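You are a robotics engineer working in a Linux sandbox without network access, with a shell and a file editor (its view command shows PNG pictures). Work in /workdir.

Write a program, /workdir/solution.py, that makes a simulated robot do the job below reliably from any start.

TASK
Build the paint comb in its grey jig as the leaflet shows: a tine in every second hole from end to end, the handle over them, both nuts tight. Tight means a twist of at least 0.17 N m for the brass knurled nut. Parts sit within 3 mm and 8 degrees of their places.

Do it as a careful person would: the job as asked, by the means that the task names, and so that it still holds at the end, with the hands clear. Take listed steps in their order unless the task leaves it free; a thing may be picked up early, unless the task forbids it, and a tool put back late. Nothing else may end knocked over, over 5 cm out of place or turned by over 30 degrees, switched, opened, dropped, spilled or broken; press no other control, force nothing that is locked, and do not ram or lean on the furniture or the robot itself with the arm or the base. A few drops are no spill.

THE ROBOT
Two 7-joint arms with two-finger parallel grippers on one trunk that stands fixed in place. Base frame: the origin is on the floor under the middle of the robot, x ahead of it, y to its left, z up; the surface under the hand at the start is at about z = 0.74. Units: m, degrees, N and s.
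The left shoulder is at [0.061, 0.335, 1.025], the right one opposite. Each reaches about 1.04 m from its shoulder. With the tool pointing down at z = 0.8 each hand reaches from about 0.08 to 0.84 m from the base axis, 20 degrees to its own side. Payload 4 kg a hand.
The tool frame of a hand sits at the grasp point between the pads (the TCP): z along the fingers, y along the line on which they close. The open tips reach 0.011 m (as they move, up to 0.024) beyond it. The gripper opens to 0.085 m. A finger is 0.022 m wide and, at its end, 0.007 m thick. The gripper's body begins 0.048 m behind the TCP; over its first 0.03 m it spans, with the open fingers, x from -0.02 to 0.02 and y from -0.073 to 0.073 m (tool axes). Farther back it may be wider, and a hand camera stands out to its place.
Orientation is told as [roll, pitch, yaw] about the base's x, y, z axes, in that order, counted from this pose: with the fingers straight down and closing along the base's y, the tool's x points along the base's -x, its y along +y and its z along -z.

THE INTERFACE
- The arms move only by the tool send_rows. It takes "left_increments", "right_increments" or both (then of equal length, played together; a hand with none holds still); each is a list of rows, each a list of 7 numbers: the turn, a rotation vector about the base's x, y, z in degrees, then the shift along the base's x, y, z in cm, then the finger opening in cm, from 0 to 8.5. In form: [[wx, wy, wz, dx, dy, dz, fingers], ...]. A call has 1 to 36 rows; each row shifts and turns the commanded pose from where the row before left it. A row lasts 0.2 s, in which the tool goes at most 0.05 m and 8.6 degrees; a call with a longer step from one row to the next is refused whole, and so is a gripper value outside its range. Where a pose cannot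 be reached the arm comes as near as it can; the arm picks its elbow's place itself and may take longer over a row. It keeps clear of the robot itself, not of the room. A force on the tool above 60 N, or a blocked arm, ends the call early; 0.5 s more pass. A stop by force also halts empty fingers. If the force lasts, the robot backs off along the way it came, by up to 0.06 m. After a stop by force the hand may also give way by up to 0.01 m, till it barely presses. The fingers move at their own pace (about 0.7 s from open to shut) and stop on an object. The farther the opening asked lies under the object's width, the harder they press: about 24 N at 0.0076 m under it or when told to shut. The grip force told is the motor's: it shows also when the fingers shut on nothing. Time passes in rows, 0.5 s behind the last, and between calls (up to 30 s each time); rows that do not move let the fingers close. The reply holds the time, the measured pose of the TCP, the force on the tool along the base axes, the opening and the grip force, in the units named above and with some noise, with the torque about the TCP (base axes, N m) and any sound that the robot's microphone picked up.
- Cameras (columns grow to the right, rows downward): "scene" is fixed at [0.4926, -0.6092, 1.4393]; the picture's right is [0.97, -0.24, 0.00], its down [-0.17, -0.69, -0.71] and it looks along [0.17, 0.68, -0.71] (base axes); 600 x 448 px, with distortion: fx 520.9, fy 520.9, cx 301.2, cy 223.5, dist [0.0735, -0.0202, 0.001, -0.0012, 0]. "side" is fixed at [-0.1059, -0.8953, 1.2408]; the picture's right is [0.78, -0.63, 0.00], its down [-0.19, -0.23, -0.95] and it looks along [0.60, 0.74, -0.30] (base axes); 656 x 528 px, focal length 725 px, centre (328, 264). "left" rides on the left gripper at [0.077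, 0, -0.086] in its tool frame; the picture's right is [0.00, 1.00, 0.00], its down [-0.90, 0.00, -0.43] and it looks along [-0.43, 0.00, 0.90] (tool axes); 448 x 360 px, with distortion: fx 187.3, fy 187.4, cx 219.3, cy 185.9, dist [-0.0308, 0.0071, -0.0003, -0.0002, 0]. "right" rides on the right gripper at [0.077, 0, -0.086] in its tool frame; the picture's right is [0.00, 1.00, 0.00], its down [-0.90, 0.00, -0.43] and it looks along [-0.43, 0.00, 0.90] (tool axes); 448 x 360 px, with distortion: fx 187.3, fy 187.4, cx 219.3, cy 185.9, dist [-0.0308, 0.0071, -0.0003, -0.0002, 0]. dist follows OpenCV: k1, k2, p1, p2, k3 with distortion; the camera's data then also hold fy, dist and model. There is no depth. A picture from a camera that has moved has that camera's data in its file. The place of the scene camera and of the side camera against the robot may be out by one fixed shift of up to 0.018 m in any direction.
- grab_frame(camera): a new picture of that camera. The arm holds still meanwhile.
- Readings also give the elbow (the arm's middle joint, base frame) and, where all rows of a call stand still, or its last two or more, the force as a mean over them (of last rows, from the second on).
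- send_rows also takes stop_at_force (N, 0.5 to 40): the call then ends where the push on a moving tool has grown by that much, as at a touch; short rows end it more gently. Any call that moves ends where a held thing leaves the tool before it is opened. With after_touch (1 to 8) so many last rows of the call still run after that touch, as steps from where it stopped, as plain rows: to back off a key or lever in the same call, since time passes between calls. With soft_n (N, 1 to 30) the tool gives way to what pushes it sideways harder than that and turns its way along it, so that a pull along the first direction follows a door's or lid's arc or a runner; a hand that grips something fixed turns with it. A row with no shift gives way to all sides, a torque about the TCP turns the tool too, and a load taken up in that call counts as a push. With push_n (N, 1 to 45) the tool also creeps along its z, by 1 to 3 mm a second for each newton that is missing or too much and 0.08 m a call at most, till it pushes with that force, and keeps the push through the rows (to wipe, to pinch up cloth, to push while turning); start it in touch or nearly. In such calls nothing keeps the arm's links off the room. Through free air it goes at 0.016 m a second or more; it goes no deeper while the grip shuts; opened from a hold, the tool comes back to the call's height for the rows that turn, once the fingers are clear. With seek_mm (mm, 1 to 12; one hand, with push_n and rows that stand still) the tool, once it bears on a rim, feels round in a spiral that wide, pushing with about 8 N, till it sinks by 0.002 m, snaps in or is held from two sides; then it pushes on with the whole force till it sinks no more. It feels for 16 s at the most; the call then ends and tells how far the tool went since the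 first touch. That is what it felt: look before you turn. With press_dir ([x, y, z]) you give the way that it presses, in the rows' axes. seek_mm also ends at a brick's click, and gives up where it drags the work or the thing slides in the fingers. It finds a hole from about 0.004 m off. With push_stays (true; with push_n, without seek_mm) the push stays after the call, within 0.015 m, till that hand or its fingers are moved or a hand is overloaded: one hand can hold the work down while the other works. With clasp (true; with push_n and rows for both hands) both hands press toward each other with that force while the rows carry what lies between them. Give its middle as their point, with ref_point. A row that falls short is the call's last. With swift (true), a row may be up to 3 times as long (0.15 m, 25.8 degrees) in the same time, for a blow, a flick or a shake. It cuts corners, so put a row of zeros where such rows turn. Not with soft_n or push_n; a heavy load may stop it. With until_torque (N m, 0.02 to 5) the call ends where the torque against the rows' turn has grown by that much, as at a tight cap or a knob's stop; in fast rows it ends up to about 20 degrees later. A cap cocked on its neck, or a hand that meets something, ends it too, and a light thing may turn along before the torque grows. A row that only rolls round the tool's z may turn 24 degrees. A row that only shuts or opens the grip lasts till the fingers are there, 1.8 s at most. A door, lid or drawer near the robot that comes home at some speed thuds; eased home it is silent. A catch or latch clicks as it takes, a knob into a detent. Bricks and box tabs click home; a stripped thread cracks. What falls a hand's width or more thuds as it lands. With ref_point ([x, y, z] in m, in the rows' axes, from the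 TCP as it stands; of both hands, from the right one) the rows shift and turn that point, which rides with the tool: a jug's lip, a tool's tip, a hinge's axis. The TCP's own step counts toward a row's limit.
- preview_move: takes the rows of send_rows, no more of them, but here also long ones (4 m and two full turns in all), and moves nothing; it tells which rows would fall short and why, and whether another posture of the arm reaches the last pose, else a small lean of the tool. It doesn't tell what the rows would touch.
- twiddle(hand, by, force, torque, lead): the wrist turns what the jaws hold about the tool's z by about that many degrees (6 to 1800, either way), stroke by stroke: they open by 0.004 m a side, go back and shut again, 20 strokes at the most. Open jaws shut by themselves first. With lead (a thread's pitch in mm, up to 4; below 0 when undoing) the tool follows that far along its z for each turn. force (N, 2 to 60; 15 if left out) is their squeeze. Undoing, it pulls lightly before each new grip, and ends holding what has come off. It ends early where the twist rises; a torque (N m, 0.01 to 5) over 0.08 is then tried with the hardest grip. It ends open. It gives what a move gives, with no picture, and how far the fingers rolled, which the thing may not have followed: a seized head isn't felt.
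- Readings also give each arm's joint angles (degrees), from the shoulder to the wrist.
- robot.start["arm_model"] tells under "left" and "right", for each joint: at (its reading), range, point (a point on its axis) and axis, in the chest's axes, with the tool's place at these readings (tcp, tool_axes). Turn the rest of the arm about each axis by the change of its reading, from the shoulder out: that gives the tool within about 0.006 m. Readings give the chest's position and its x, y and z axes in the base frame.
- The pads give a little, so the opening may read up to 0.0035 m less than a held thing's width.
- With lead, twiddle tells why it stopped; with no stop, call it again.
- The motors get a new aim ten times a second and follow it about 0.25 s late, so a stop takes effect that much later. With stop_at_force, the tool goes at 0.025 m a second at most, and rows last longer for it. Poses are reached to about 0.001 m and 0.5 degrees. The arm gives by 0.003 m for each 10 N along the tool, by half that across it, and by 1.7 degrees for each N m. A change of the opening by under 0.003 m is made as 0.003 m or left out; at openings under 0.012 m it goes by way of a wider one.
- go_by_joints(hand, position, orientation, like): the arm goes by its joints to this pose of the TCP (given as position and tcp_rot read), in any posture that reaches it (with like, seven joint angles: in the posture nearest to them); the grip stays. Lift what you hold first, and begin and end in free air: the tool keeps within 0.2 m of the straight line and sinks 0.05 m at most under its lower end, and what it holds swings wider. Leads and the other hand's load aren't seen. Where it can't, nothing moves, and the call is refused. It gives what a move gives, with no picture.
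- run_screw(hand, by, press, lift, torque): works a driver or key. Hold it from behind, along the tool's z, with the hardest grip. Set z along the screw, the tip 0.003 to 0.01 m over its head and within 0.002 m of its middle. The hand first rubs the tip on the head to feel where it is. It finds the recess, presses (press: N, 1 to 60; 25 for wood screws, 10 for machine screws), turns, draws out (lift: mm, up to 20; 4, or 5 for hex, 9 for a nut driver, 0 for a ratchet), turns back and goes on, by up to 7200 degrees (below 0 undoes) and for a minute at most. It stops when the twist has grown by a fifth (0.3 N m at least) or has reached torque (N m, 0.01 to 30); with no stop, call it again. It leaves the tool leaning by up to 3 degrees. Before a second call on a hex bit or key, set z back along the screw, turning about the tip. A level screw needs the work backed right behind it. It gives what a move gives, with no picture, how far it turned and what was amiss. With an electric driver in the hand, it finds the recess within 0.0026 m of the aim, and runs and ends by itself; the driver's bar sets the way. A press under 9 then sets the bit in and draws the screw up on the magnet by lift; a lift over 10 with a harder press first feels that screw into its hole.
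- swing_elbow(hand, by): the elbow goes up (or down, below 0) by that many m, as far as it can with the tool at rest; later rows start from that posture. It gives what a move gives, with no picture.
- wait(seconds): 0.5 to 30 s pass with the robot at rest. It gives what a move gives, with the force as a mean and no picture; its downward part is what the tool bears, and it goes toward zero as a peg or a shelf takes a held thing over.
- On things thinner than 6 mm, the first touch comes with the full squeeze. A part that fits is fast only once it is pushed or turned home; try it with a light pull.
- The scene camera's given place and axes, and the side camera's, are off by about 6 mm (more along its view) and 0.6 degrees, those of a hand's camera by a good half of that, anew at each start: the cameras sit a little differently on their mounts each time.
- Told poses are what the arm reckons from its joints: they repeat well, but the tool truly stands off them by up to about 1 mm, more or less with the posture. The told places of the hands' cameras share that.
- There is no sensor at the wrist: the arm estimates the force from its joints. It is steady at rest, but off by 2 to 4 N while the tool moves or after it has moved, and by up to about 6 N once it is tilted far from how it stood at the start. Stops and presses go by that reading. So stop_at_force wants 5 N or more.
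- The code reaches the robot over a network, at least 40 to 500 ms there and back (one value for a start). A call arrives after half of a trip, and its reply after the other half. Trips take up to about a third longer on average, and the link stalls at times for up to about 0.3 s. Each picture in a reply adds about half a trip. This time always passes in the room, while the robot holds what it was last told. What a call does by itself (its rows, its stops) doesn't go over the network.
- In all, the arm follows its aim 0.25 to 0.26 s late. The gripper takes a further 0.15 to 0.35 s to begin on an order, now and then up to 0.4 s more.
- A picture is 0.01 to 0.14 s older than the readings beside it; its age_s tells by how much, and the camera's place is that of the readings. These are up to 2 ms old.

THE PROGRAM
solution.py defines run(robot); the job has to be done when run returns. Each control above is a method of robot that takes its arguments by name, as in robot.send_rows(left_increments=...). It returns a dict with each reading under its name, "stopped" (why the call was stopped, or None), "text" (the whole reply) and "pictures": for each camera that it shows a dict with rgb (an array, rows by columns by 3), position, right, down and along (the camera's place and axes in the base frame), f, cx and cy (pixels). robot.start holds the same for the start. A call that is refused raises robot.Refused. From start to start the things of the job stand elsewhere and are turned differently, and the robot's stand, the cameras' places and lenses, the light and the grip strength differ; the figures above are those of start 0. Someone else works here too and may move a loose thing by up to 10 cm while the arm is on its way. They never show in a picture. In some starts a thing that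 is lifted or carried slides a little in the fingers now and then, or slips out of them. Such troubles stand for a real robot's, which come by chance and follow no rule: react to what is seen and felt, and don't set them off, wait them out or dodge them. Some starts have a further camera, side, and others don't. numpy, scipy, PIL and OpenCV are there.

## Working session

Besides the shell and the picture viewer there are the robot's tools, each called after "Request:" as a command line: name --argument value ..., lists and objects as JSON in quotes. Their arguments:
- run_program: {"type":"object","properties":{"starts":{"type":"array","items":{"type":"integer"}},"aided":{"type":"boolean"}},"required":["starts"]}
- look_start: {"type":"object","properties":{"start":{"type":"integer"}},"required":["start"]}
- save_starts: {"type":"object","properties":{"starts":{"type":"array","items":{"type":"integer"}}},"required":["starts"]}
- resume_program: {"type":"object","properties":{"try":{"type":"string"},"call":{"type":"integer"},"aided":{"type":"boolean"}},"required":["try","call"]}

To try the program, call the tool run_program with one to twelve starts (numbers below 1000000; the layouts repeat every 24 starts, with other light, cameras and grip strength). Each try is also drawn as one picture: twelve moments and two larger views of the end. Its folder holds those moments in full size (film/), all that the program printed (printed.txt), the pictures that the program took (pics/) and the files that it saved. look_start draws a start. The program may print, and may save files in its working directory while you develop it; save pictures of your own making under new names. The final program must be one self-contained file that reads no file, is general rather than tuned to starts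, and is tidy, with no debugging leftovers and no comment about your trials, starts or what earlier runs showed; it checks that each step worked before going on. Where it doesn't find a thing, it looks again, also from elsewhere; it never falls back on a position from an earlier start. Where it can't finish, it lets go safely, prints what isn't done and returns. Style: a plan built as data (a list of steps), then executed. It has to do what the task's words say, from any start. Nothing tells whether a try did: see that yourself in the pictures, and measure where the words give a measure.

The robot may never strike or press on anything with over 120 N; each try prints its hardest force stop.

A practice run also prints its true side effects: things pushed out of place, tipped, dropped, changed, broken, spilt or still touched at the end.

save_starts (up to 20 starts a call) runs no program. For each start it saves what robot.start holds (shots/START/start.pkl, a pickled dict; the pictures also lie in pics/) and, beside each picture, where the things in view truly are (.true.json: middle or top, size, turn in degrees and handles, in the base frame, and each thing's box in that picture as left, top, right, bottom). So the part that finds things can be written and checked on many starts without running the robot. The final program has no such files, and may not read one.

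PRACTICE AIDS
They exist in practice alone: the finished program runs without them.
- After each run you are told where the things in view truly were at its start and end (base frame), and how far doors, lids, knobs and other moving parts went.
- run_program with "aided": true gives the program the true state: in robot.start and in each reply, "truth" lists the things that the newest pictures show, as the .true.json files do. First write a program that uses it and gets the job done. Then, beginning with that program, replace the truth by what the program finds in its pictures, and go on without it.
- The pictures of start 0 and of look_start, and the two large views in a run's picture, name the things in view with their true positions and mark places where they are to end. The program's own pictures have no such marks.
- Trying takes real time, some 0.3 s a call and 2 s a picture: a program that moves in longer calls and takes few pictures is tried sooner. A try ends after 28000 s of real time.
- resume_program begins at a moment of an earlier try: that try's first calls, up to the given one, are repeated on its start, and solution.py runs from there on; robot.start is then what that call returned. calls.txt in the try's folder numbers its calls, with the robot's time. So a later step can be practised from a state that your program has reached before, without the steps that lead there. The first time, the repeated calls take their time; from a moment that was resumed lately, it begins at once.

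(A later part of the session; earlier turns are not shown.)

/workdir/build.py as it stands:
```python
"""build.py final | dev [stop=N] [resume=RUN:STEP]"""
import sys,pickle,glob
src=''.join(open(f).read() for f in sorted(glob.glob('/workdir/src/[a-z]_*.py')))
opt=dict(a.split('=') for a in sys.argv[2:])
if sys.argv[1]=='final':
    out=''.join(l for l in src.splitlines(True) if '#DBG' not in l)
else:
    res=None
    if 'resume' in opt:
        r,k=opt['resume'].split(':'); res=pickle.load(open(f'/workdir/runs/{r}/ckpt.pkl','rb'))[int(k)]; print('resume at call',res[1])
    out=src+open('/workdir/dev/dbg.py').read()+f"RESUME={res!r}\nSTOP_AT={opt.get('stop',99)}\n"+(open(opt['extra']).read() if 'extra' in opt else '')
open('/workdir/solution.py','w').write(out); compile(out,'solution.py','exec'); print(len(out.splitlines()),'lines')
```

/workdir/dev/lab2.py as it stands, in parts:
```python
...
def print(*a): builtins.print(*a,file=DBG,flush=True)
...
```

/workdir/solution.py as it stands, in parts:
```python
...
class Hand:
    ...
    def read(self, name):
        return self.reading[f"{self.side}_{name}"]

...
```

```bash
cd /workdir && python build.py final && cp solution.py tmp/final_v4.py && awk 'length>120{print FILENAME": "FNR": "length}' solution.py; grep -nE "trace|brief|remember_view|checkpoint|DBG|\.items\b|open\(|pickle|truth" solution.py; python -m pyflakes solution.py 2>&1 | head; python - <<'E'
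import ast,re,collections
s=open('/workdir/solution.py').read()
t=ast.parse(s)
names=collections.Counter(re.findall(r'[A-Za-z_][A-Za-z_0-9]*',s))
defs=set()
for n in ast.walk(t):
    if isinstance(n,(ast.FunctionDef,ast.ClassDef)): defs.add(n.name)
    if isinstance(n,ast.Name) and isinstance(n.ctx,ast.Store): defs.add(n.id)
    if isinstance(n,ast.Attribute) and isinstance(n.ctx,ast.Store): defs.add(n.attr)
    if isinstance(n,ast.alias): defs.add(n.asname or n.name)
    if isinstance(n,ast.arg): defs.add(n.arg)
print([d for d in defs if names[d]<2])
# locals stored but never loaded
for f in ast.walk(t):
    if isinstance(f,ast.FunctionDef):
        st={n.id for n in ast.walk(f) if isinstance(n,ast.Name) and isinstance(n.ctx,ast.Store)}
        ld={n.id for n in ast.walk(f) if isinstance(n,ast.Name) and isinstance(n.ctx,ast.Load)}
        u=st-ld-{'_'}
        if u: print(f.name,u)
E
grep -n "#" solution.py | cut -c1-170
```

```text
1844 lines
1227:        things = [(model, pose) for model, poses in self.loose.items() for pose in poses
python3.13: No module named pyflakes
[]
viewpoint {'ending'}
22:# ------------------------------------------------------------------ geometry
109:# ------------------------------------------------------------------ the things
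113:NEAR_EDGE = 0.345             # nothing is laid on the table nearer to the robot than this
114:BEHIND_JIG = 0.13             # nor farther behind the jig's middle, where the leaflet stands
116:POCKET_FLOOR = 0.052          # over the table
124:LYING_TILT = 84.5             # of a tine that lies on its head's rim and its tip
125:LYING_HEIGHT = 0.0068         # of the middle of its head then
126:PLATE_HEIGHT = 0.019          # of the handle, where the nuts bear
129:THREAD_LENGTH = 0.006         # from where a nut first rests down to the handle
136:    axis: int                 # the axis of the thing along which they close; on round things 1 is any across its z
138:    depth: float              # how far the fingertips go past the centre
145:    tint: str                 # the colour class of its surface
146:    solids: tuple             # convex pieces, as their corners
147:    plan: tuple               # length and width seen from above, and the height of that outline
148:    levels: tuple             # the heights at which it stands upright, the likeliest first
149:    freedom: np.ndarray       # how far it may be from a first guess
152:    rods: tuple = ()          # thin steel parts, which its silhouette leaves out: x, radius and the ends' heights
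227:# ------------------------------------------------------------------ the gripper
281:# ------------------------------------------------------------------ seeing
364:    spread: float             # pixels
365:    worth: np.ndarray         # what each mark adds to the proof of the sides, and of the ends
410:    # beside a dark thing there may be a shadow that is darker still
664:        best = (evidence * (1 - 0.5 * ramp(-axes[:, 2], 0, 0.4))).argmax()   # a tip seldom points up
759:# ------------------------------------------------------------------ moving
774:    REACH = 0.718             # from the shoulder to the wrist
775:    WRIST = 0.3095            # from the wrist to the TCP
787:        self.load = self.held = None          # the model in the fingers, and its pose in the hand's frame
788:        self.width = 0.0                      # at which the fingers last stopped
789:        self.asked = []                       # steep poses, and whether the arm can take them up
830:    # What the arm can do
869:    # Rows and calls
878:        if abs(error[3]) > 20:              # a turn was cut short, perhaps by more than half a round
932:    # Motions
954:                self.back_off(0.06)         # the fingers may be under something
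1015:        if apart(self.pose, pose) > 0.05:   # the arm is caught near the trunk, so it first moves away from that
1028:# ------------------------------------------------------------------ choosing grips
1030:PLAY = 0.014                  # how much wider than a thing the fingers come down on it
1031:STEEPEST = 71                 # tilt of a hand
1032:UNTURNED = 200                # the cost of laying a thing down as it hangs
1045:    entry: float              # how far it is lowered past the rim
1046:    fall: float               # how far it falls from there when it is let go
1047:    slack: float              # by how much the lowering may stop short
1048:    spots: list               # where it is tried, counted from the seat
1064:    pose: np.ndarray          # of the hand
1176:# ------------------------------------------------------------------ the job
1179:ASKEW = 0.0011                # a thing that is so much wider than its grip sits askew in the fingers
1180:TIGHT = (0.21, 0.18)          # N m: the twist that a nut has to stand at first, and if the fingers keep sliding on it
1181:STALL = 0.35                  # N m: the twist at which a stroke ends
1182:NIP = 20                      # the last turn of a nut that has stood the twist
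1183:STROKES = ((0, 280), (-8, 120), (-12, 120), (-16, 120), (-20, 120), (-25, 100), (-30, 80))   # a hand's lean and sweep
1210:        self.hand = None          # the hand that is out over the table
1212:        self.fitted = []          # models and their seats
1213:        self.knocked_out = []     # the same of parts that have to be fitted again
1215:        self.lost = {}            # for a model, a place that wants a close look
1216:        self.boards = np.zeros((1, 3))   # points of the boards, which hinder a grip on what has fallen beside them
1217:        self.failed = []          # poses of a hand at which a grip came to nothing, since the last part went in
1269:    # Finding the loose things
1302:                pose = pose @ OTHER_FACE    # its faces look alike, so it is taken to lie as it was let go
1340:    # Finding the work
1419:            if hand.aim[4] > 25:            # from so low, the pocket's wall is taken for the end of the bar
1422:                if exact and self.fitted:   # from so near, the bare jig shows only one of its ends
1432:    # Planning
1494:    # Handling
1529:        self.failed.append(pose)            # till the fingers have shut on the thing
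1571:        if abs(hand.aim[5]) > 35:           # drawn back on the level, the upper finger tips the thing the right way
1671:    # The steps
1706:                thing[:] = thing @ OTHER_FACE   # it slid down the stud, as its thread takes from one face only
1769:                if np.isclose(height(), THREAD_LENGTH):     # its thread has not taken, so it may have fallen off
1830:        except (Setback, job.robot.Refused, ValueError, cv2.error) as trouble:   # the last two: a fit that broke down
```

Request:
run_program --starts '[1460,1461,1462,1463,1680,1681,1682,1683,1684,1685,1686,1687]'

```text
start 1460: the program ran to its end; ended at 751 s after 366 calls; force stops 0; side effects: none; picture: runs/064_start1460/film.png
truly, at the start (base frame, m): grey comb jig middle [0.678, 0.2, 0.77], turned -90.0 degrees; drilled comb bar middle [0.685, 0.404, 0.772], turned 21.0 degrees; green-headed tine middle [0.571, -0.087, 0.78], turned -87.0 degrees; green-headed tine middle [0.621, -0.084, 0.78], turned -87.0 degrees; green-headed tine middle [0.671, -0.082, 0.78], turned -87.0 degrees; green-headed tine middle [0.721, -0.08, 0.78], turned -87.0 degrees; green-headed tine middle [0.771, -0.077, 0.78], turned -87.0 degrees; teal comb handle middle [0.673, 0.572, 0.771], turned -156.0 degrees; brass knurled nut middle [0.625, -0.174, 0.754], turned -87.0 degrees; brass knurled nut middle [0.725, -0.17, 0.754], turned -87.0 degrees; comb tine board middle [0.673, -0.127, 0.769], turned -87.0 degrees; comb bar board middle [0.653, 0.494, 0.744], turned -79.0 degrees
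truly, at the end (base frame, m): grey comb jig middle [0.678, 0.2, 0.77], turned -90.0 degrees; drilled comb bar middle [0.678, 0.201, 0.815], turned -90.0 degrees; green-headed tine middle [0.677, 0.131, 0.789], turned -163.0 degrees; green-headed tine middle [0.678, 0.201, 0.789], turned -109.0 degrees; green-headed tine middle [0.679, 0.27, 0.789], turned 23.0 degrees; green-headed tine middle [0.679, 0.235, 0.789], turned -79.0 degrees; green-headed tine middle [0.677, 0.166, 0.789], turned -64.0 degrees; teal comb handle middle [0.679, 0.201, 0.83], turned 90.0 degrees; brass knurled nut middle [0.677, 0.107, 0.832], turned -70.0 degrees; brass knurled nut middle [0.679, 0.295, 0.832], turned -67.0 degrees; comb bar board middle [0.653, 0.494, 0.744], turned -79.0 degrees
The comb is built.

start 1461: the program ran to its end; ended at 858 s after 397 calls; force stops 0; side effects: none; picture: runs/064_start1461/film.png
truly, at the start (base frame, m): grey comb jig middle [0.628, 0.15, 0.77], turned -90.0 degrees; drilled comb bar middle [0.647, 0.326, 0.77], turned -7.0 degrees; green-headed tine middle [0.529, -0.087, 0.78], turned -91.0 degrees; green-headed tine middle [0.579, -0.088, 0.78], turned -91.0 degrees; green-headed tine middle [0.629, -0.09, 0.78], turned -91.0 degrees; green-headed tine middle [0.679, -0.091, 0.78], turned -91.0 degrees; green-headed tine middle [0.729, -0.092, 0.78], turned -91.0 degrees; teal comb handle middle [0.644, 0.574, 0.768], turned -112.0 degrees; brass knurled nut middle [0.582, -0.051, 0.754], turned -94.0 degrees; brass knurled nut middle [0.687, -0.151, 0.754], turned 126.0 degrees; comb tine board middle [0.628, -0.135, 0.769], turned -91.0 degrees; comb bar board middle [0.614, 0.449, 0.744], turned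 -87.0 degrees; comb leaflet middle [0.893, 0.15, 0.873], turned -90.0 degrees
truly, at the end (base frame, m): grey comb jig middle [0.628, 0.15, 0.77], turned -90.0 degrees; drilled comb bar middle [0.628, 0.149, 0.815], turned -90.0 degrees; green-headed tine middle [0.627, 0.114, 0.789], turned -124.0 degrees; green-headed tine middle [0.628, 0.184, 0.789], turned -75.0 degrees; green-headed tine middle [0.629, 0.22, 0.789], turned -148.0 degrees; green-headed tine middle [0.628, 0.149, 0.789], turned -70.0 degrees; green-headed tine middle [0.627, 0.079, 0.789], turned -27.0 degrees; teal comb handle middle [0.629, 0.15, 0.83], turned 90.0 degrees; brass knurled nut middle [0.629, 0.243, 0.832], turned -35.0 degrees; brass knurled nut middle [0.627, 0.055, 0.832], turned 84.0 degrees; comb bar board middle [0.614, 0.449, 0.744], turned -87.0 degrees
The comb is built.

start 1462: the program ran to its end; ended at 991 s after 474 calls; force stops 0; side effects: none; picture: runs/064_start1462/film.png
truly, at the start (base frame, m): grey comb jig middle [0.674, 0.17, 0.77], turned 165.0 degrees; drilled comb bar middle [0.676, 0.446, 0.772], turned -9.0 degrees; green-headed tine middle [0.573, -0.041, 0.78], turned -92.0 degrees; green-headed tine middle [0.623, -0.043, 0.78], turned -92.0 degrees; green-headed tine middle [0.673, -0.044, 0.78], turned -92.0 degrees; green-headed tine middle [0.723, -0.046, 0.78], turned -92.0 degrees; green-headed tine middle [0.773, -0.047, 0.78], turned -92.0 degrees; teal comb handle middle [0.643, 0.632, 0.768], turned 71.0 degrees; brass knurled nut middle [0.621, -0.133, 0.754], turned -92.0 degrees; brass knurled nut middle [0.721, -0.136, 0.754], turned -92.0 degrees; comb tine board middle [0.672, -0.089,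 0.769], turned -92.0 degrees
truly, at the end (base frame, m): grey comb jig middle [0.674, 0.17, 0.77], turned 165.0 degrees; drilled comb bar middle [0.674, 0.17, 0.815], turned -16.0 degrees; green-headed tine middle [0.607, 0.189, 0.789], turned -77.0 degrees; green-headed tine middle [0.641, 0.18, 0.789], turned -90.0 degrees; green-headed tine middle [0.675, 0.169, 0.789], turned -34.0 degrees; green-headed tine middle [0.708, 0.16, 0.789], turned -95.0 degrees; green-headed tine middle [0.741, 0.151, 0.789], turned 31.0 degrees; teal comb handle middle [0.675, 0.17, 0.83], turned -16.0 degrees; brass knurled nut middle [0.584, 0.195, 0.832], turned -101.0 degrees; brass knurled nut middle [0.765, 0.145, 0.832], turned -88.0 degrees; comb bar board middle [0.65, 0.549, 0.744], turned -82.0 degrees
put a tine into hole 9: the tine slipped out of the fingers
put a tine into hole 9: the tine was laid down for a better grip
The comb is built.

start 1463: the program ran to its end; ended at 995 s after 522 calls; force stops 0; side effects: none; picture: runs/064_start1463/film.png
truly, at the start (base frame, m): grey comb jig middle [0.728, 0.15, 0.77], turned -90.0 degrees; drilled comb bar middle [0.684, 0.381, 0.772], turned 6.0 degrees; green-headed tine middle [0.629, -0.134, 0.78], turned -92.0 degrees; green-headed tine middle [0.678, -0.136, 0.78], turned -92.0 degrees; green-headed tine middle [0.728, -0.137, 0.78], turned -92.0 degrees; green-headed tine middle [0.778, -0.139, 0.78], turned -92.0 degrees; green-headed tine middle [0.828, -0.141, 0.78], turned -92.0 degrees; teal comb handle middle [0.715, 0.558, 0.768], turned 75.0 degrees; brass knurled nut middle [0.676, -0.226, 0.754], turned -92.0 degrees; brass knurled nut middle [0.775, -0.229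, 0.754], turned -92.0 degrees; comb bar board middle [0.678, 0.431, 0.744], turned -84.0 degrees; comb tine board middle [0.727, -0.182, 0.769], turned -92.0 degrees
truly, at the end (base frame, m): grey comb jig middle [0.728, 0.15, 0.77], turned -90.0 degrees; drilled comb bar middle [0.728, 0.15, 0.815], turned -90.0 degrees; green-headed tine middle [0.727, 0.115, 0.789], turned -90.0 degrees; green-headed tine middle [0.728, 0.184, 0.789], turned -76.0 degrees; green-headed tine middle [0.729, 0.22, 0.789], turned -132.0 degrees; green-headed tine middle [0.727, 0.15, 0.789], turned -80.0 degrees; green-headed tine middle [0.727, 0.08, 0.789], turned -106.0 degrees; teal comb handle middle [0.728, 0.149, 0.83], turned -90.0 degrees; brass knurled nut middle [0.728, 0.244, 0.832], turned -78.0 degrees; brass knurled nut middle [0.727, 0.056, 0.832], turned -91.0 degrees; comb bar board middle [0.678, 0.431, 0.744], turned -84.0 degrees
tighten the second nut: the nut is tight, but not down on the handle
The comb is built.

start 1680: the program ran to its end; ended at 885 s after 468 calls; force stops 0; side effects: none; picture: runs/064_start1680/film.png
truly, at the start (base frame, m): grey comb jig middle [0.628, 0.05, 0.77], turned -90.0 degrees; drilled comb bar middle [0.578, 0.228, 0.772], turned -173.0 degrees; green-headed tine middle [0.527, -0.183, 0.78], turned -94.0 degrees; green-headed tine middle [0.577, -0.187, 0.78], turned -94.0 degrees; green-headed tine middle [0.627, -0.191, 0.78], turned -94.0 degrees; green-headed tine middle [0.676, -0.195, 0.78], turned -94.0 degrees; green-headed tine middle [0.726, -0.199, 0.78], turned -94.0 degrees; teal comb handle middle [0.678, 0.375, 0.768], turned -156.0 degrees; brass knurled nut middle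 [0.57, -0.277, 0.754], turned -94.0 degrees; brass knurled nut middle [0.681, -0.244, 0.754], turned 54.0 degrees; comb tine board middle [0.623, -0.236, 0.769], turned -94.0 degrees; comb bar board middle [0.594, 0.316, 0.744], turned -88.0 degrees
truly, at the end (base frame, m): grey comb jig middle [0.628, 0.05, 0.77], turned -90.0 degrees; drilled comb bar middle [0.628, 0.05, 0.815], turned 90.0 degrees; green-headed tine middle [0.627, 0.015, 0.789], turned -76.0 degrees; green-headed tine middle [0.628, 0.084, 0.789], turned -72.0 degrees; green-headed tine middle [0.629, 0.12, 0.789], turned -38.0 degrees; green-headed tine middle [0.628, 0.049, 0.789], turned -76.0 degrees; green-headed tine middle [0.628, -0.02, 0.789], turned 8.0 degrees; teal comb handle middle [0.628, 0.05, 0.83], turned 90.0 degrees; brass knurled nut middle [0.627, -0.044, 0.832], turned -87.0 degrees; brass knurled nut middle [0.629, 0.144, 0.832], turned 20.0 degrees; comb bar board middle [0.594, 0.316, 0.744], turned -88.0 degrees; comb tine board middle [0.623, -0.236, 0.769], turned -94.0 degrees
lay the bar in the jig: the bar slipped out of the fingers
lay the bar in the jig: the bar slipped out of the fingers
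lay the bar in the jig: the bar slipped out of the fingers
lay the bar in the jig: the left arm was stopped: stopped in row 1 (left hand): the held thing left the tool; the commanded pose is now the measured one
set the handle over the tines: the handle slipped out of the fingers
The comb is built.

start 1681: the program ran to its end; ended at 833 s after 400 calls; force stops 0; side effects: none; picture: runs/064_start1681/film.png
truly, at the start (base frame, m): grey comb jig middle [0.678, 0.15, 0.77], turned -90.0 degrees; drilled comb bar middle [0.662, 0.422, 0.772], turned -13.0 degrees; green-headed tine middle [0.572, -0.101, 0.78], turned -89.0 degrees; green-headed tine middle [0.622, -0.1, 0.78], turned -89.0 degrees; green-headed tine middle [0.672, -0.099, 0.78], turned -89.0 degrees; green-headed tine middle [0.722, -0.098, 0.78], turned -89.0 degrees; green-headed tine middle [0.772, -0.096, 0.78], turned -89.0 degrees; teal comb handle middle [0.615, 0.569, 0.771], turned -176.0 degrees; brass knurled nut middle [0.616, -0.17, 0.754], turned -24.0 degrees; brass knurled nut middle [0.709, -0.06, 0.754], turned 59.0 degrees; comb tine board middle [0.673, -0.144, 0.769], turned -89.0 degrees; comb bar board middle [0.623, 0.475, 0.744], turned -78.0 degrees
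truly, at the end (base frame, m): grey comb jig middle [0.678, 0.15, 0.77], turned -90.0 degrees; drilled comb bar middle [0.678, 0.151, 0.815], turned -90.0 degrees; green-headed tine middle [0.677, 0.081, 0.789], turned -140.0 degrees; green-headed tine middle [0.678, 0.151, 0.789], turned -75.0 degrees; green-headed tine middle [0.679, 0.221, 0.789], turned -126.0 degrees; green-headed tine middle [0.678, 0.186, 0.789], turned -76.0 degrees; green-headed tine middle [0.677, 0.116, 0.789], turned -79.0 degrees; teal comb handle middle [0.678, 0.15, 0.83], turned 90.0 degrees; brass knurled nut middle [0.677, 0.057, 0.832], turned 3.0 degrees; brass knurled nut middle [0.679, 0.245, 0.832], turned 107.0 degrees; comb bar board middle [0.623, 0.475, 0.744], turned -78.0 degrees
set the first nut on its stud: the nut slipped out of the fingers
The comb is built.

start 1682: the program ran to its end; ended at 780 s after 398 calls; force stops 0; side effects: none; picture: runs/064_start1682/film.png
truly, at the start (base frame, m): grey comb jig middle [0.678, 0.15, 0.77], turned -90.0 degrees; drilled comb bar middle [0.68, 0.403, 0.772], turned -10.0 degrees; green-headed tine middle [0.58, -0.132, 0.78], turned -90.0 degrees; green-headed tine middle [0.63, -0.133, 0.78], turned -90.0 degrees; green-headed tine middle [0.68, -0.133, 0.78], turned -90.0 degrees; green-headed tine middle [0.73, -0.133, 0.78], turned -90.0 degrees; green-headed tine middle [0.78, -0.134, 0.78], turned -90.0 degrees; teal comb handle middle [0.69, 0.54, 0.768], turned 164.0 degrees; brass knurled nut middle [0.629, -0.223, 0.754], turned -90.0 degrees; brass knurled nut middle [0.735, -0.212, 0.754], turned -80.0 degrees; comb tine board middle [0.68, -0.178, 0.769], turned -90.0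 degrees
truly, at the end (base frame, m): grey comb jig middle [0.678, 0.15, 0.77], turned -90.0 degrees; drilled comb bar middle [0.678, 0.15, 0.815], turned -90.0 degrees; green-headed tine middle [0.677, 0.114, 0.789], turned -76.0 degrees; green-headed tine middle [0.679, 0.185, 0.789], turned -98.0 degrees; green-headed tine middle [0.679, 0.22, 0.789], turned -135.0 degrees; green-headed tine middle [0.678, 0.15, 0.789], turned -56.0 degrees; green-headed tine middle [0.678, 0.08, 0.789], turned -20.0 degrees; teal comb handle middle [0.679, 0.149, 0.83], turned 90.0 degrees; brass knurled nut middle [0.677, 0.056, 0.832], turned -90.0 degrees; brass knurled nut middle [0.678, 0.244, 0.832], turned -68.0 degrees; comb bar board middle [0.652, 0.437, 0.744], turned -82.0 degrees
set the handle over the tines: the handle is not where it was seen
The comb is built.

start 1683: the program ran to its end; ended at 809 s after 423 calls; force stops 0; side effects: none; picture: runs/064_start1683/film.png
truly, at the start (base frame, m): grey comb jig middle [0.624, 0.044, 0.77], turned -173.0 degrees; drilled comb bar middle [0.611, 0.322, 0.772], turned 168.0 degrees; green-headed tine middle [0.528, -0.155, 0.78], turned -90.0 degrees; green-headed tine middle [0.578, -0.155, 0.78], turned -90.0 degrees; green-headed tine middle [0.628, -0.155, 0.78], turned -90.0 degrees; green-headed tine middle [0.678, -0.155, 0.78], turned -90.0 degrees; green-headed tine middle [0.728, -0.155, 0.78], turned -90.0 degrees; teal comb handle middle [0.569, 0.486, 0.768], turned 46.0 degrees; brass knurled nut middle [0.578, -0.117, 0.754], turned -90.0 degrees; brass knurled nut middle [0.683, -0.212, 0.754], turned 118.0 degrees; comb tine board middle [0.628, -0.2, 0.769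], turned -90.0 degrees
truly, at the end (base frame, m): grey comb jig middle [0.624, 0.044, 0.77], turned -173.0 degrees; drilled comb bar middle [0.623, 0.044, 0.815], turned -174.0 degrees; green-headed tine middle [0.693, 0.051, 0.789], turned -41.0 degrees; green-headed tine middle [0.553, 0.036, 0.789], turned -45.0 degrees; green-headed tine middle [0.588, 0.041, 0.789], turned -67.0 degrees; green-headed tine middle [0.623, 0.044, 0.789], turned -101.0 degrees; green-headed tine middle [0.658, 0.048, 0.789], turned -71.0 degrees; teal comb handle middle [0.622, 0.044, 0.83], turned 6.0 degrees; brass knurled nut middle [0.53, 0.034, 0.832], turned -53.0 degrees; brass knurled nut middle [0.717, 0.054, 0.832], turned 80.0 degrees; comb bar board middle [0.595, 0.406, 0.744], turned -87.0 degrees
The comb is built.

start 1684: the program ran to its end; ended at 1096 s after 514 calls; force stops 0; side effects: none; picture: runs/064_start1684/film.png
truly, at the start (base frame, m): grey comb jig middle [0.728, 0.1, 0.77], turned -90.0 degrees; drilled comb bar middle [0.736, 0.282, 0.754], turned 180.0 degrees; green-headed tine middle [0.622, -0.172, 0.78], turned -94.0 degrees; green-headed tine middle [0.672, -0.176, 0.78], turned -94.0 degrees; green-headed tine middle [0.722, -0.18, 0.78], turned -94.0 degrees; green-headed tine middle [0.772, -0.183, 0.78], turned -94.0 degrees; green-headed tine middle [0.822, -0.187, 0.78], turned -94.0 degrees; teal comb handle middle [0.682, 0.517, 0.771], turned -39.0 degrees; brass knurled nut middle [0.666, -0.266, 0.754], turned -94.0 degrees; brass knurled nut middle [0.765, -0.273, 0.754], turned -94.0 degrees; comb tine board middle [0.719, -0.224, 0.769], turned -94.0 degrees
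truly, at the end (base frame, m): grey comb jig middle [0.728, 0.1, 0.77], turned -90.0 degrees; drilled comb bar middle [0.728, 0.101, 0.815], turned 90.0 degrees; green-headed tine middle [0.728, 0.066, 0.789], turned -105.0 degrees; green-headed tine middle [0.728, 0.135, 0.789], turned -104.0 degrees; green-headed tine middle [0.729, 0.171, 0.789], turned -152.0 degrees; green-headed tine middle [0.728, 0.1, 0.789], turned -105.0 degrees; green-headed tine middle [0.728, 0.031, 0.789], turned -108.0 degrees; teal comb handle middle [0.728, 0.1, 0.83], turned -90.0 degrees; brass knurled nut middle [0.728, 0.007, 0.832], turned -81.0 degrees; brass knurled nut middle [0.729, 0.195, 0.832], turned -62.0 degrees; comb bar board middle [0.707, 0.443, 0.744], turned -95.0 degrees
lay the bar in the jig: the bar was laid down for a better grip
set the first nut on its stud: the fingers did not shut on the nut
The comb is built.

start 1685: the program ran to its end; ended at 766 s after 453 calls; force stops 0; side effects: none; picture: runs/064_start1685/film.png
truly, at the start (base frame, m): grey comb jig middle [0.668, 0.065, 0.77], turned 166.0 degrees; drilled comb bar middle [0.632, 0.348, 0.772], turned 172.0 degrees; green-headed tine middle [0.578, -0.105, 0.78], turned -90.0 degrees; green-headed tine middle [0.628, -0.105, 0.78], turned -90.0 degrees; green-headed tine middle [0.678, -0.105, 0.78], turned -90.0 degrees; green-headed tine middle [0.728, -0.105, 0.78], turned -90.0 degrees; green-headed tine middle [0.778, -0.105, 0.78], turned -90.0 degrees; teal comb handle middle [0.664, 0.543, 0.771], turned 177.0 degrees; brass knurled nut middle [0.628, -0.195, 0.754], turned -90.0 degrees; brass knurled nut middle [0.742, -0.064, 0.754], turned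 -54.0 degrees; comb tine board middle [0.678, -0.15, 0.769], turned -90.0 degrees
truly, at the end (base frame, m): grey comb jig middle [0.668, 0.065, 0.77], turned 166.0 degrees; drilled comb bar middle [0.668, 0.066, 0.815], turned 166.0 degrees; green-headed tine middle [0.599, 0.083, 0.789], turned -89.0 degrees; green-headed tine middle [0.633, 0.074, 0.789], turned -93.0 degrees; green-headed tine middle [0.668, 0.065, 0.789], turned -63.0 degrees; green-headed tine middle [0.701, 0.057, 0.789], turned -59.0 degrees; green-headed tine middle [0.736, 0.049, 0.789], turned -85.0 degrees; teal comb handle middle [0.668, 0.065, 0.83], turned 166.0 degrees; brass knurled nut middle [0.759, 0.043, 0.832], turned -110.0 degrees; brass knurled nut middle [0.576, 0.088, 0.832], turned -22.0 degrees; comb bar board middle [0.662, 0.449, 0.744], turned -100.0 degrees
The comb is built.

start 1686: the program ran to its end; ended at 742 s after 373 calls; force stops 0; side effects: none; picture: runs/064_start1686/film.png
truly, at the start (base frame, m): grey comb jig middle [0.629, 0.077, 0.77], turned -148.0 degrees; drilled comb bar middle [0.612, 0.292, 0.772], turned 147.0 degrees; green-headed tine middle [0.528, -0.155, 0.78], turned -90.0 degrees; green-headed tine middle [0.578, -0.155, 0.78], turned -90.0 degrees; green-headed tine middle [0.628, -0.155, 0.78], turned -90.0 degrees; green-headed tine middle [0.678, -0.155, 0.78], turned -90.0 degrees; green-headed tine middle [0.728, -0.155, 0.78], turned -90.0 degrees; teal comb handle middle [0.695, 0.397, 0.768], turned -3.0 degrees; brass knurled nut middle [0.579, -0.108, 0.754], turned -164.0 degrees; brass knurled nut middle [0.678, -0.245, 0.754], turned -90.0 degrees; comb tine board middle [0.628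, -0.2, 0.769], turned -90.0 degrees; comb bar board middle [0.605, 0.402, 0.744], turned -93.0 degrees; comb leaflet middle [0.9, 0.093, 0.873], turned -91.0 degrees
truly, at the end (base frame, m): grey comb jig middle [0.629, 0.077, 0.77], turned -148.0 degrees; drilled comb bar middle [0.629, 0.077, 0.815], turned -148.0 degrees; green-headed tine middle [0.689, 0.113, 0.789], turned 19.0 degrees; green-headed tine middle [0.57, 0.04, 0.789], turned -73.0 degrees; green-headed tine middle [0.599, 0.059, 0.789], turned -74.0 degrees; green-headed tine middle [0.629, 0.077, 0.789], turned -32.0 degrees; green-headed tine middle [0.659, 0.096, 0.789], turned -29.0 degrees; teal comb handle middle [0.63, 0.077, 0.83], turned 32.0 degrees; brass knurled nut middle [0.549, 0.027, 0.832], turned -123.0 degrees; brass knurled nut middle [0.709, 0.126, 0.832], turned -72.0 degrees; comb bar board middle [0.605, 0.402, 0.744], turned -93.0 degrees
set the second nut on its stud: the fingers did not shut on the nut
The comb is built.

start 1687: the program ran to its end; ended at 836 s after 441 calls; force stops 0; side effects: none; picture: runs/064_start1687/film.png
truly, at the start (base frame, m): grey comb jig middle [0.728, 0.1, 0.77], turned -90.0 degrees; drilled comb bar middle [0.73, 0.299, 0.772], turned -6.0 degrees; green-headed tine middle [0.622, -0.146, 0.78], turned -100.0 degrees; green-headed tine middle [0.671, -0.155, 0.78], turned -100.0 degrees; green-headed tine middle [0.72, -0.163, 0.78], turned -100.0 degrees; green-headed tine middle [0.769, -0.172, 0.78], turned -100.0 degrees; green-headed tine middle [0.819, -0.18, 0.78], turned -100.0 degrees; teal comb handle middle [0.677, 0.495, 0.768], turned -29.0 degrees; brass knurled nut middle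 [0.673, -0.209, 0.754], turned 128.0 degrees; brass knurled nut middle [0.768, -0.231, 0.754], turned -94.0 degrees; comb tine board middle [0.712, -0.208, 0.769], turned -100.0 degrees; comb bar board middle [0.727, 0.394, 0.744], turned -89.0 degrees
truly, at the end (base frame, m): grey comb jig middle [0.728, 0.1, 0.77], turned -90.0 degrees; drilled comb bar middle [0.728, 0.101, 0.815], turned -90.0 degrees; green-headed tine middle [0.728, 0.102, 0.789], turned -105.0 degrees; green-headed tine middle [0.728, 0.172, 0.789], turned -165.0 degrees; green-headed tine middle [0.729, 0.136, 0.789], turned -91.0 degrees; green-headed tine middle [0.728, 0.067, 0.789], turned -71.0 degrees; green-headed tine middle [0.728, 0.032, 0.789], turned -45.0 degrees; teal comb handle middle [0.729, 0.102, 0.83], turned -90.0 degrees; brass knurled nut middle [0.729, 0.195, 0.832], turned 111.0 degrees; brass knurled nut middle [0.728, 0.007, 0.832], turned -117.0 degrees; comb bar board middle [0.727, 0.394, 0.744], turned -89.0 degrees
The comb is built.
```

```bash
cd /workdir && ls runs/064_start1463 && ls runs/064_start1463/film && head -c 1500 runs/064_start1463/calls.txt; echo; for d in runs/064_start*; do echo $d $(grep -c twiddle $d/calls.txt); done; grep -n twiddle runs/064_start1463/calls.txt | cut -c1-300; cat tmp/last.py
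```

```text
calls.txt
film
film.png
pics
printed.txt
solution.py
00_0s.png
01_39s.png
02_83s.png
03_121s.png
04_172s.png
05_243s.png
06_339s.png
07_469s.png
08_645s.png
09_756s.png
10_887s.png
11_995s.png
1 3.1 s send_rows
2 5.2 s send_rows
3 5.4 s grab_frame
4 7.9 s send_rows
5 8.1 s grab_frame
6 11.6 s send_rows
7 11.8 s grab_frame
8 15.0 s send_rows
9 15.2 s grab_frame
10 18.2 s send_rows
11 18.4 s grab_frame
12 26.7 s send_rows
13 29.2 s send_rows
14 29.4 s grab_frame
15 31.7 s send_rows
16 31.9 s grab_frame
17 35.3 s send_rows
18 35.5 s grab_frame
19 38.7 s send_rows
20 38.9 s grab_frame
21 41.9 s send_rows
22 42.1 s grab_frame
23 53.0 s send_rows
24 53.2 s grab_frame
25 58.7 s send_rows
26 58.9 s grab_frame
27 62.1 s send_rows
28 62.3 s grab_frame
29 63.9 s send_rows
30 65.3 s send_rows
31 66.6 s send_rows
32 69.1 s send_rows
33 69.3 s grab_frame
34 70.9 s send_rows
35 72.2 s send_rows
36 75.9 s send_rows
37 76.1 s grab_frame
38 77.8 s send_rows
39 79.1 s send_rows
40 79.4 s grab_frame
41 80.9 s send_rows
42 83.2 s send_rows
43 85.3 s send_rows
44 87.2 s send_rows
45 88.1 s send_rows
46 89.8 s send_rows
47 91.2 s send_rows
48 94.9 s send_rows
49 95.1 s grab_frame
50 99.7 s send_rows
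51 99.9 s grab_frame
52 105.5 s send_rows
53 105.7 s grab_frame
54 109.1 s send_rows
55 109.3 s grab_frame
56 110.7 s send_rows
57 113.2 s send_rows
58 113.4 s grab_frame
59 115.1 s send_rows
60 116.8 s send_rows
61 120.5 s send_rows
62 120.8 s grab_frame
63 122.2 s send_rows
64 124.6 s send_rows
65 126.9 s send_rows
66 127.8 s send_rows
67 129.1 s send_rows
68 130.2 s send_rows
69 131.5 s send_rows
70 131.7 s grab_frame
71 135.6 s send_rows
72 135.8 s grab_frame
73 137.2 s send_rows
74 139.7
runs/064_start1460 2
runs/064_start1461 2
runs/064_start1462 2
runs/064_start1463 3
runs/064_start1680 2
runs/064_start1681 2
runs/064_start1682 2
runs/064_start1683 2
runs/064_start1684 6
runs/064_start1685 2
runs/064_start1686 2
runs/064_start1687 2
309:309 574.0 s twiddle
469:469 904.3 s twiddle
510:510 974.0 s twiddle
exec(open('/workdir/tmp/vt.py').read())
ims=[]
for r in sys.argv[1:]:
    L=load(r)
    # views in which the handle is on, looking across the work
    hs=[i for i,e in enumerate(L) if e['step'].startswith('set the handle')]
    for i in hs[-3:]+[len(L)-2,len(L)-1]:
        im=cv2.imdecode(L[i]['picture']['rgb'],1)[:,:,::-1]
        ims.append(cv2.resize(im[20:280,60:400],None,fx=1.15,fy=1.15,interpolation=cv2.INTER_CUBIC))
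cv2.imwrite('/workdir/tmp/a.png',grid(ims,5))
```

View /workdir/runs/064_start1463/film.png

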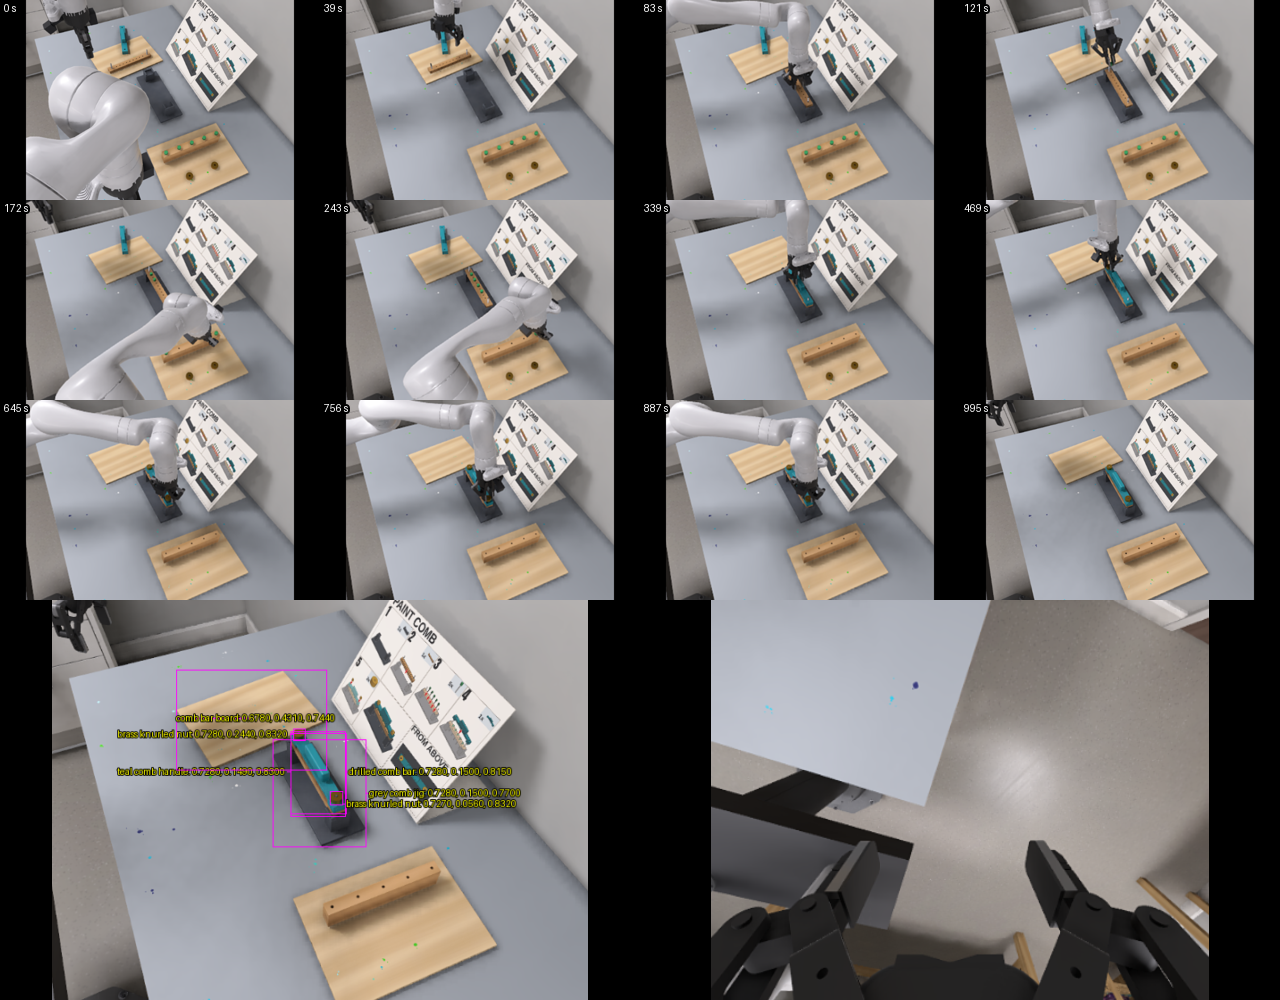

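```bash
cd /workdir && sed -n '460,522p' runs/064_start1463/calls.txt | tr '\n' ';'; echo; ls runs/064_start1463/pics | tail -40 | tr '\n' ' '; echo; grep -n twiddle runs/064_start1684/calls.txt; cat runs/064_start1463/printed.txt; cat dev/dbg.py; cat tmp/tightstat.py
```

```text
460 879.5 s send_rows;461 880.8 s send_rows;462 882.7 s send_rows;463 885.1 s send_rows;464 885.3 s grab_frame;465 886.5 s send_rows;466 888.1 s send_rows;467 889.1 s send_rows;468 891.7 s send_rows;469 904.3 s twiddle;470 905.6 s send_rows;471 907.1 s send_rows;472 908.6 s send_rows;473 910.1 s send_rows;474 911.2 s send_rows;475 912.5 s send_rows;476 912.7 s grab_frame;477 915.2 s send_rows;478 915.4 s grab_frame;479 921.0 s send_rows;480 921.2 s grab_frame;481 924.5 s send_rows;482 924.7 s grab_frame;483 928.2 s send_rows;484 928.4 s grab_frame;485 929.8 s send_rows;486 931.1 s send_rows;487 932.4 s send_rows;488 934.4 s send_rows;489 936.5 s send_rows;490 936.7 s grab_frame;491 937.9 s send_rows;492 939.2 s send_rows;493 940.4 s send_rows;494 941.9 s send_rows;495 942.0 s grab_frame;496 943.5 s send_rows;497 945.1 s send_rows;498 947.2 s send_rows;499 949.4 s send_rows;500 949.6 s grab_frame;501 950.8 s send_rows;502 952.3 s send_rows;503 953.4 s send_rows;504 954.8 s send_rows;505 955.0 s grab_frame;506 956.2 s send_rows;507 957.5 s send_rows;508 958.6 s send_rows;509 961.1 s send_rows;510 974.0 s twiddle;511 975.3 s send_rows;512 976.6 s send_rows;513 978.1 s send_rows;514 979.4 s send_rows;515 980.5 s send_rows;516 981.8 s send_rows;517 982.1 s grab_frame;518 984.5 s send_rows;519 984.8 s grab_frame;520 990.4 s send_rows;521 990.6 s grab_frame;522 994.4 s send_rows;
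478_left.json 478_left.png 485_left.json 485_left.png 491_left.json 491_left.png 496_left.json 496_left.png 501_left.json 501_left.png 507_left.json 507_left.png 512_left.json 512_left.png 517_left.json 517_left.png 530_left.json 530_left.png 532_left.json 532_left.png 534_left.json 534_left.png 536_left.json 536_left.png 538_left.json 538_left.png 545_left.json 545_left.png 550_left.json 550_left.png 555_left.json 555_left.png 560_left.json 560_left.png 572_left.json 572_left.png 575_left.json 575_left.png 577_left.json 577_left.png 
337:337 670.8 s twiddle
472:472 968.9 s twiddle
480:480 998.7 s twiddle
487:487 1026.9 s twiddle
495:495 1048.6 s twiddle
502:502 1076.0 s twiddle
tighten the second nut: the nut is tight, but not down on the handle
The comb is built.


# ---- development wrapper
import pickle, base64, traceback, time as _time
_DBG=open('debug.txt','w'); _LOG=[]; _CK={}; _S={'t':0,'calls':0,'step':''}
_MODELS={m.name:m for m in globals().values() if isinstance(m,Model)}
def brief(T): return '(%.1f %.1f %.1f|%.1f %.1f %.1f)'%(*(T[:3,3]*1e3),*angles(T))
def trace(*a): print('%6.1f #%d'%(_S['t'],_S['calls']),*[str(x).replace("'",'').replace('np.float64','') for x in a],file=_DBG,flush=True)
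def trace_call(h,n,o):
    r=h.reading; extra=[l[:150] for l in r['text'].split('\n') if not l.startswith(('left','right','chest','t:'))]
    now=np.r_[h.pose[:3,3],angles(h.pose)]; e=now-h.aim; e[3]=wrap(e[3]); e[:3]*=1e3
    trace('  ',h.side[0],n,brief(h.pose),'e[%s]'%' '.join('%.1f'%x for x in e),'F',r.get(h.side+'_mean force',h.read('ft_force')),'Tz',h.read('torque')[2],'w',h.read('grip_width'),h.read('grasp_force'),'j7',h.read('joint angles')[6],'WOUND %s'%h.read('joint angles') if h.is_wound_up else '',o.get('stop_at_force',''),extra or '')
def remember_view(picture,hand_pose,opening,mount):
    p=dict(picture); p['rgb']=cv2.imencode('.png',np.ascontiguousarray(p['rgb']))[1]
    items=[]; _LOG.append(dict(t=_S['t'],call=_S['calls'],step=_S['step'],picture=p,hand_pose=hand_pose,opening=opening,mount=mount,items=items,truth=_S.get('truth')))
    trace('   view',len(_LOG)-1); return items
class _Pk(pickle.Pickler):
    def persistent_id(s,o): return ('m',o.name) if isinstance(o,Model) else None
class _Un(pickle.Unpickler):
    def persistent_load(s,p): return _MODELS[p[1]]
def _state(job):
    import io; f=io.BytesIO()
    _Pk(f).dump(dict(job={k:v for k,v in vars(job).items() if k not in('robot','hands','hand')},hand=job.hand and job.hand.side,hands={s:{k:v for k,v in vars(h).items() if k not in('robot','reading')}|{'reading':{k:v for k,v in h.reading.items() if k not in('pictures','truth')}} for s,h in job.hands.items()}))
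    return f.getvalue()
def checkpoint(job,number,name):
    if RESUME and number<RESUME[0]: return False
    if number>=STOP_AT: return False
    if RESUME and number==RESUME[0]:
        import io; st=_Un(io.BytesIO(base64.b64decode(RESUME[2]))).load(); vars(job).update(st['job']); job.hand=job.hands.get(st['hand']); _S['calls']=RESUME[1]
        for s,h in job.hands.items(): vars(h).update(st['hands'][s])
    _S['step']=name; _CK[number]=(number,_S['calls'],base64.b64encode(_state(job)).decode()); trace('STEP',number,name)
    return True
class _Robot:
    def __init__(s,r): s._r=r; s.start=r.start; s.Refused=r.Refused
    def __getattr__(s,k):
        def call(**kw):
            _S['calls']+=1; r=getattr(s._r,k)(**kw); _S['t']=r.get('t',_S['t']); _S['truth']=r.get('truth',_S.get('truth')); return r
        return call
_run=run
def run(robot):
    try: _run(_Robot(robot))
    except Exception: trace(traceback.format_exc()); raise
    finally:
        for e in _LOG: e['items']=[(m.name,*r) for m,*r in e['items']]
        pickle.dump(_LOG,open('log.pkl','wb')); pickle.dump(_CK,open('ckpt.pkl','wb'))
_LAYOUTS={0: [0.628, 0.05, 0.578, 0.228], 1: [0.678, 0.15, 0.661, 0.422], 2: [0.678, 0.15, 0.68, 0.403], 3: [0.624, 0.044, 0.611, 0.322], 4: [0.728, 0.1, 0.736, 0.282], 5: [0.668, 0.065, 0.632, 0.348], 6: [0.629, 0.077, 0.612, 0.292], 7: [0.728, 0.1, 0.73, 0.299], 8: [0.684, 0.16, 0.671, 0.466], 9: [0.678, 0.25, 0.65, 0.486], 10: [0.677, 0.07, 0.615, 0.375], 11: [0.678, 0.1, 0.678, 0.377], 12: [0.628, 0.1, 0.578, 0.334], 13: [0.628, 0.05, 0.567, 0.324], 14: [0.678, 0.15, 0.679, 0.423], 15: [0.678, 0.15, 0.675, 0.554], 16: [0.628, 0.15, 0.568, 0.411], 17: [0.628, 0.25, 0.563, 0.54], 18: [0.678, 0.05, 0.625, 0.311], 19: [0.628, 0.2, 0.594, 0.397], 20: [0.678, 0.2, 0.685, 0.404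], 21: [0.628, 0.15, 0.647, 0.327], 22: [0.674, 0.17, 0.676, 0.446], 23: [0.728, 0.15, 0.684, 0.381]}
def layout_id(robot):
    T=robot.start['truth']; T=T['things'] if isinstance(T,dict) else T
    j=[t for t in T if 'jig' in t['name']][0]['centre'][:2]+[t for t in T if 'drilled' in t['name']][0]['centre'][:2]
    return min(_LAYOUTS,key=lambda s:np.abs(np.array(_LAYOUTS[s])-j).sum())
def show_truth(job,*names):
    T=job.robot.grab_frame(camera='scene').get('truth') or []
    trace('TRUTH',[(t['name'].split()[-1],t['centre'],t['yaw'],t['tilt']) for t in T if t['name'].split()[-1] in names and 'board' not in t['name']])
import re,glob,sys
for r in sorted(glob.glob('runs/063_*')):
    L=open(r+'/debug.txt').read().split('\n')
    out=[];cur=None
    for i,l in enumerate(L):
        m=re.search(r'screw (\w+) (\S+) (\S+)',l)
        if m: cur=dict(s=m.group(1)[0]+m.group(2),tw=[],g=0,turned=0,F=0);out.append(cur)
        if cur is None: continue
        if 'STEP' in l or 'SETBACK' in l: cur=None; continue
        m=re.search(r' nut (\d+) \(',l)
        if m: cur['turned']=int(m.group(1))
        m=re.search(r' w 0.02[2-5]\d* ([\d.]+)',l)
        if m and 'rolled' not in l: cur['g']=float(m.group(1))
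        m=re.search(r'F \[(.*?)\]',l)
        if m: cur['F']=max(cur['F'],max(abs(float(x)) for x in m.group(1).split(',')))
        m=re.search(r'fingers rolled: (\S+?)\'?,',l)
        if m: cur['tw'].append((cur['turned'],m.group(1)))
    print(r[5:],' | '.join(f"{c['s']} g{c['g']:.0f} F{c['F']:.0f} {c['tw']}".replace("'",'') for c in out[:3]))
```

```bash
cd /workdir && python - <<'E'
import cv2,numpy as np
d='runs/064_start1463/pics/'
ims=[]
for n in (517,530,532,534,536,538,545,560,572,575,577,512):
    im=cv2.imread(d+f'{n}_left.png'); cv2.putText(im,str(n),(5,20),0,0.6,(0,255,255),2); ims.append(im)
cv2.imwrite('tmp/a.png',np.vstack([np.hstack(ims[i:i+4]) for i in (0,4,8)]))
E
```

```text
(no output)
```

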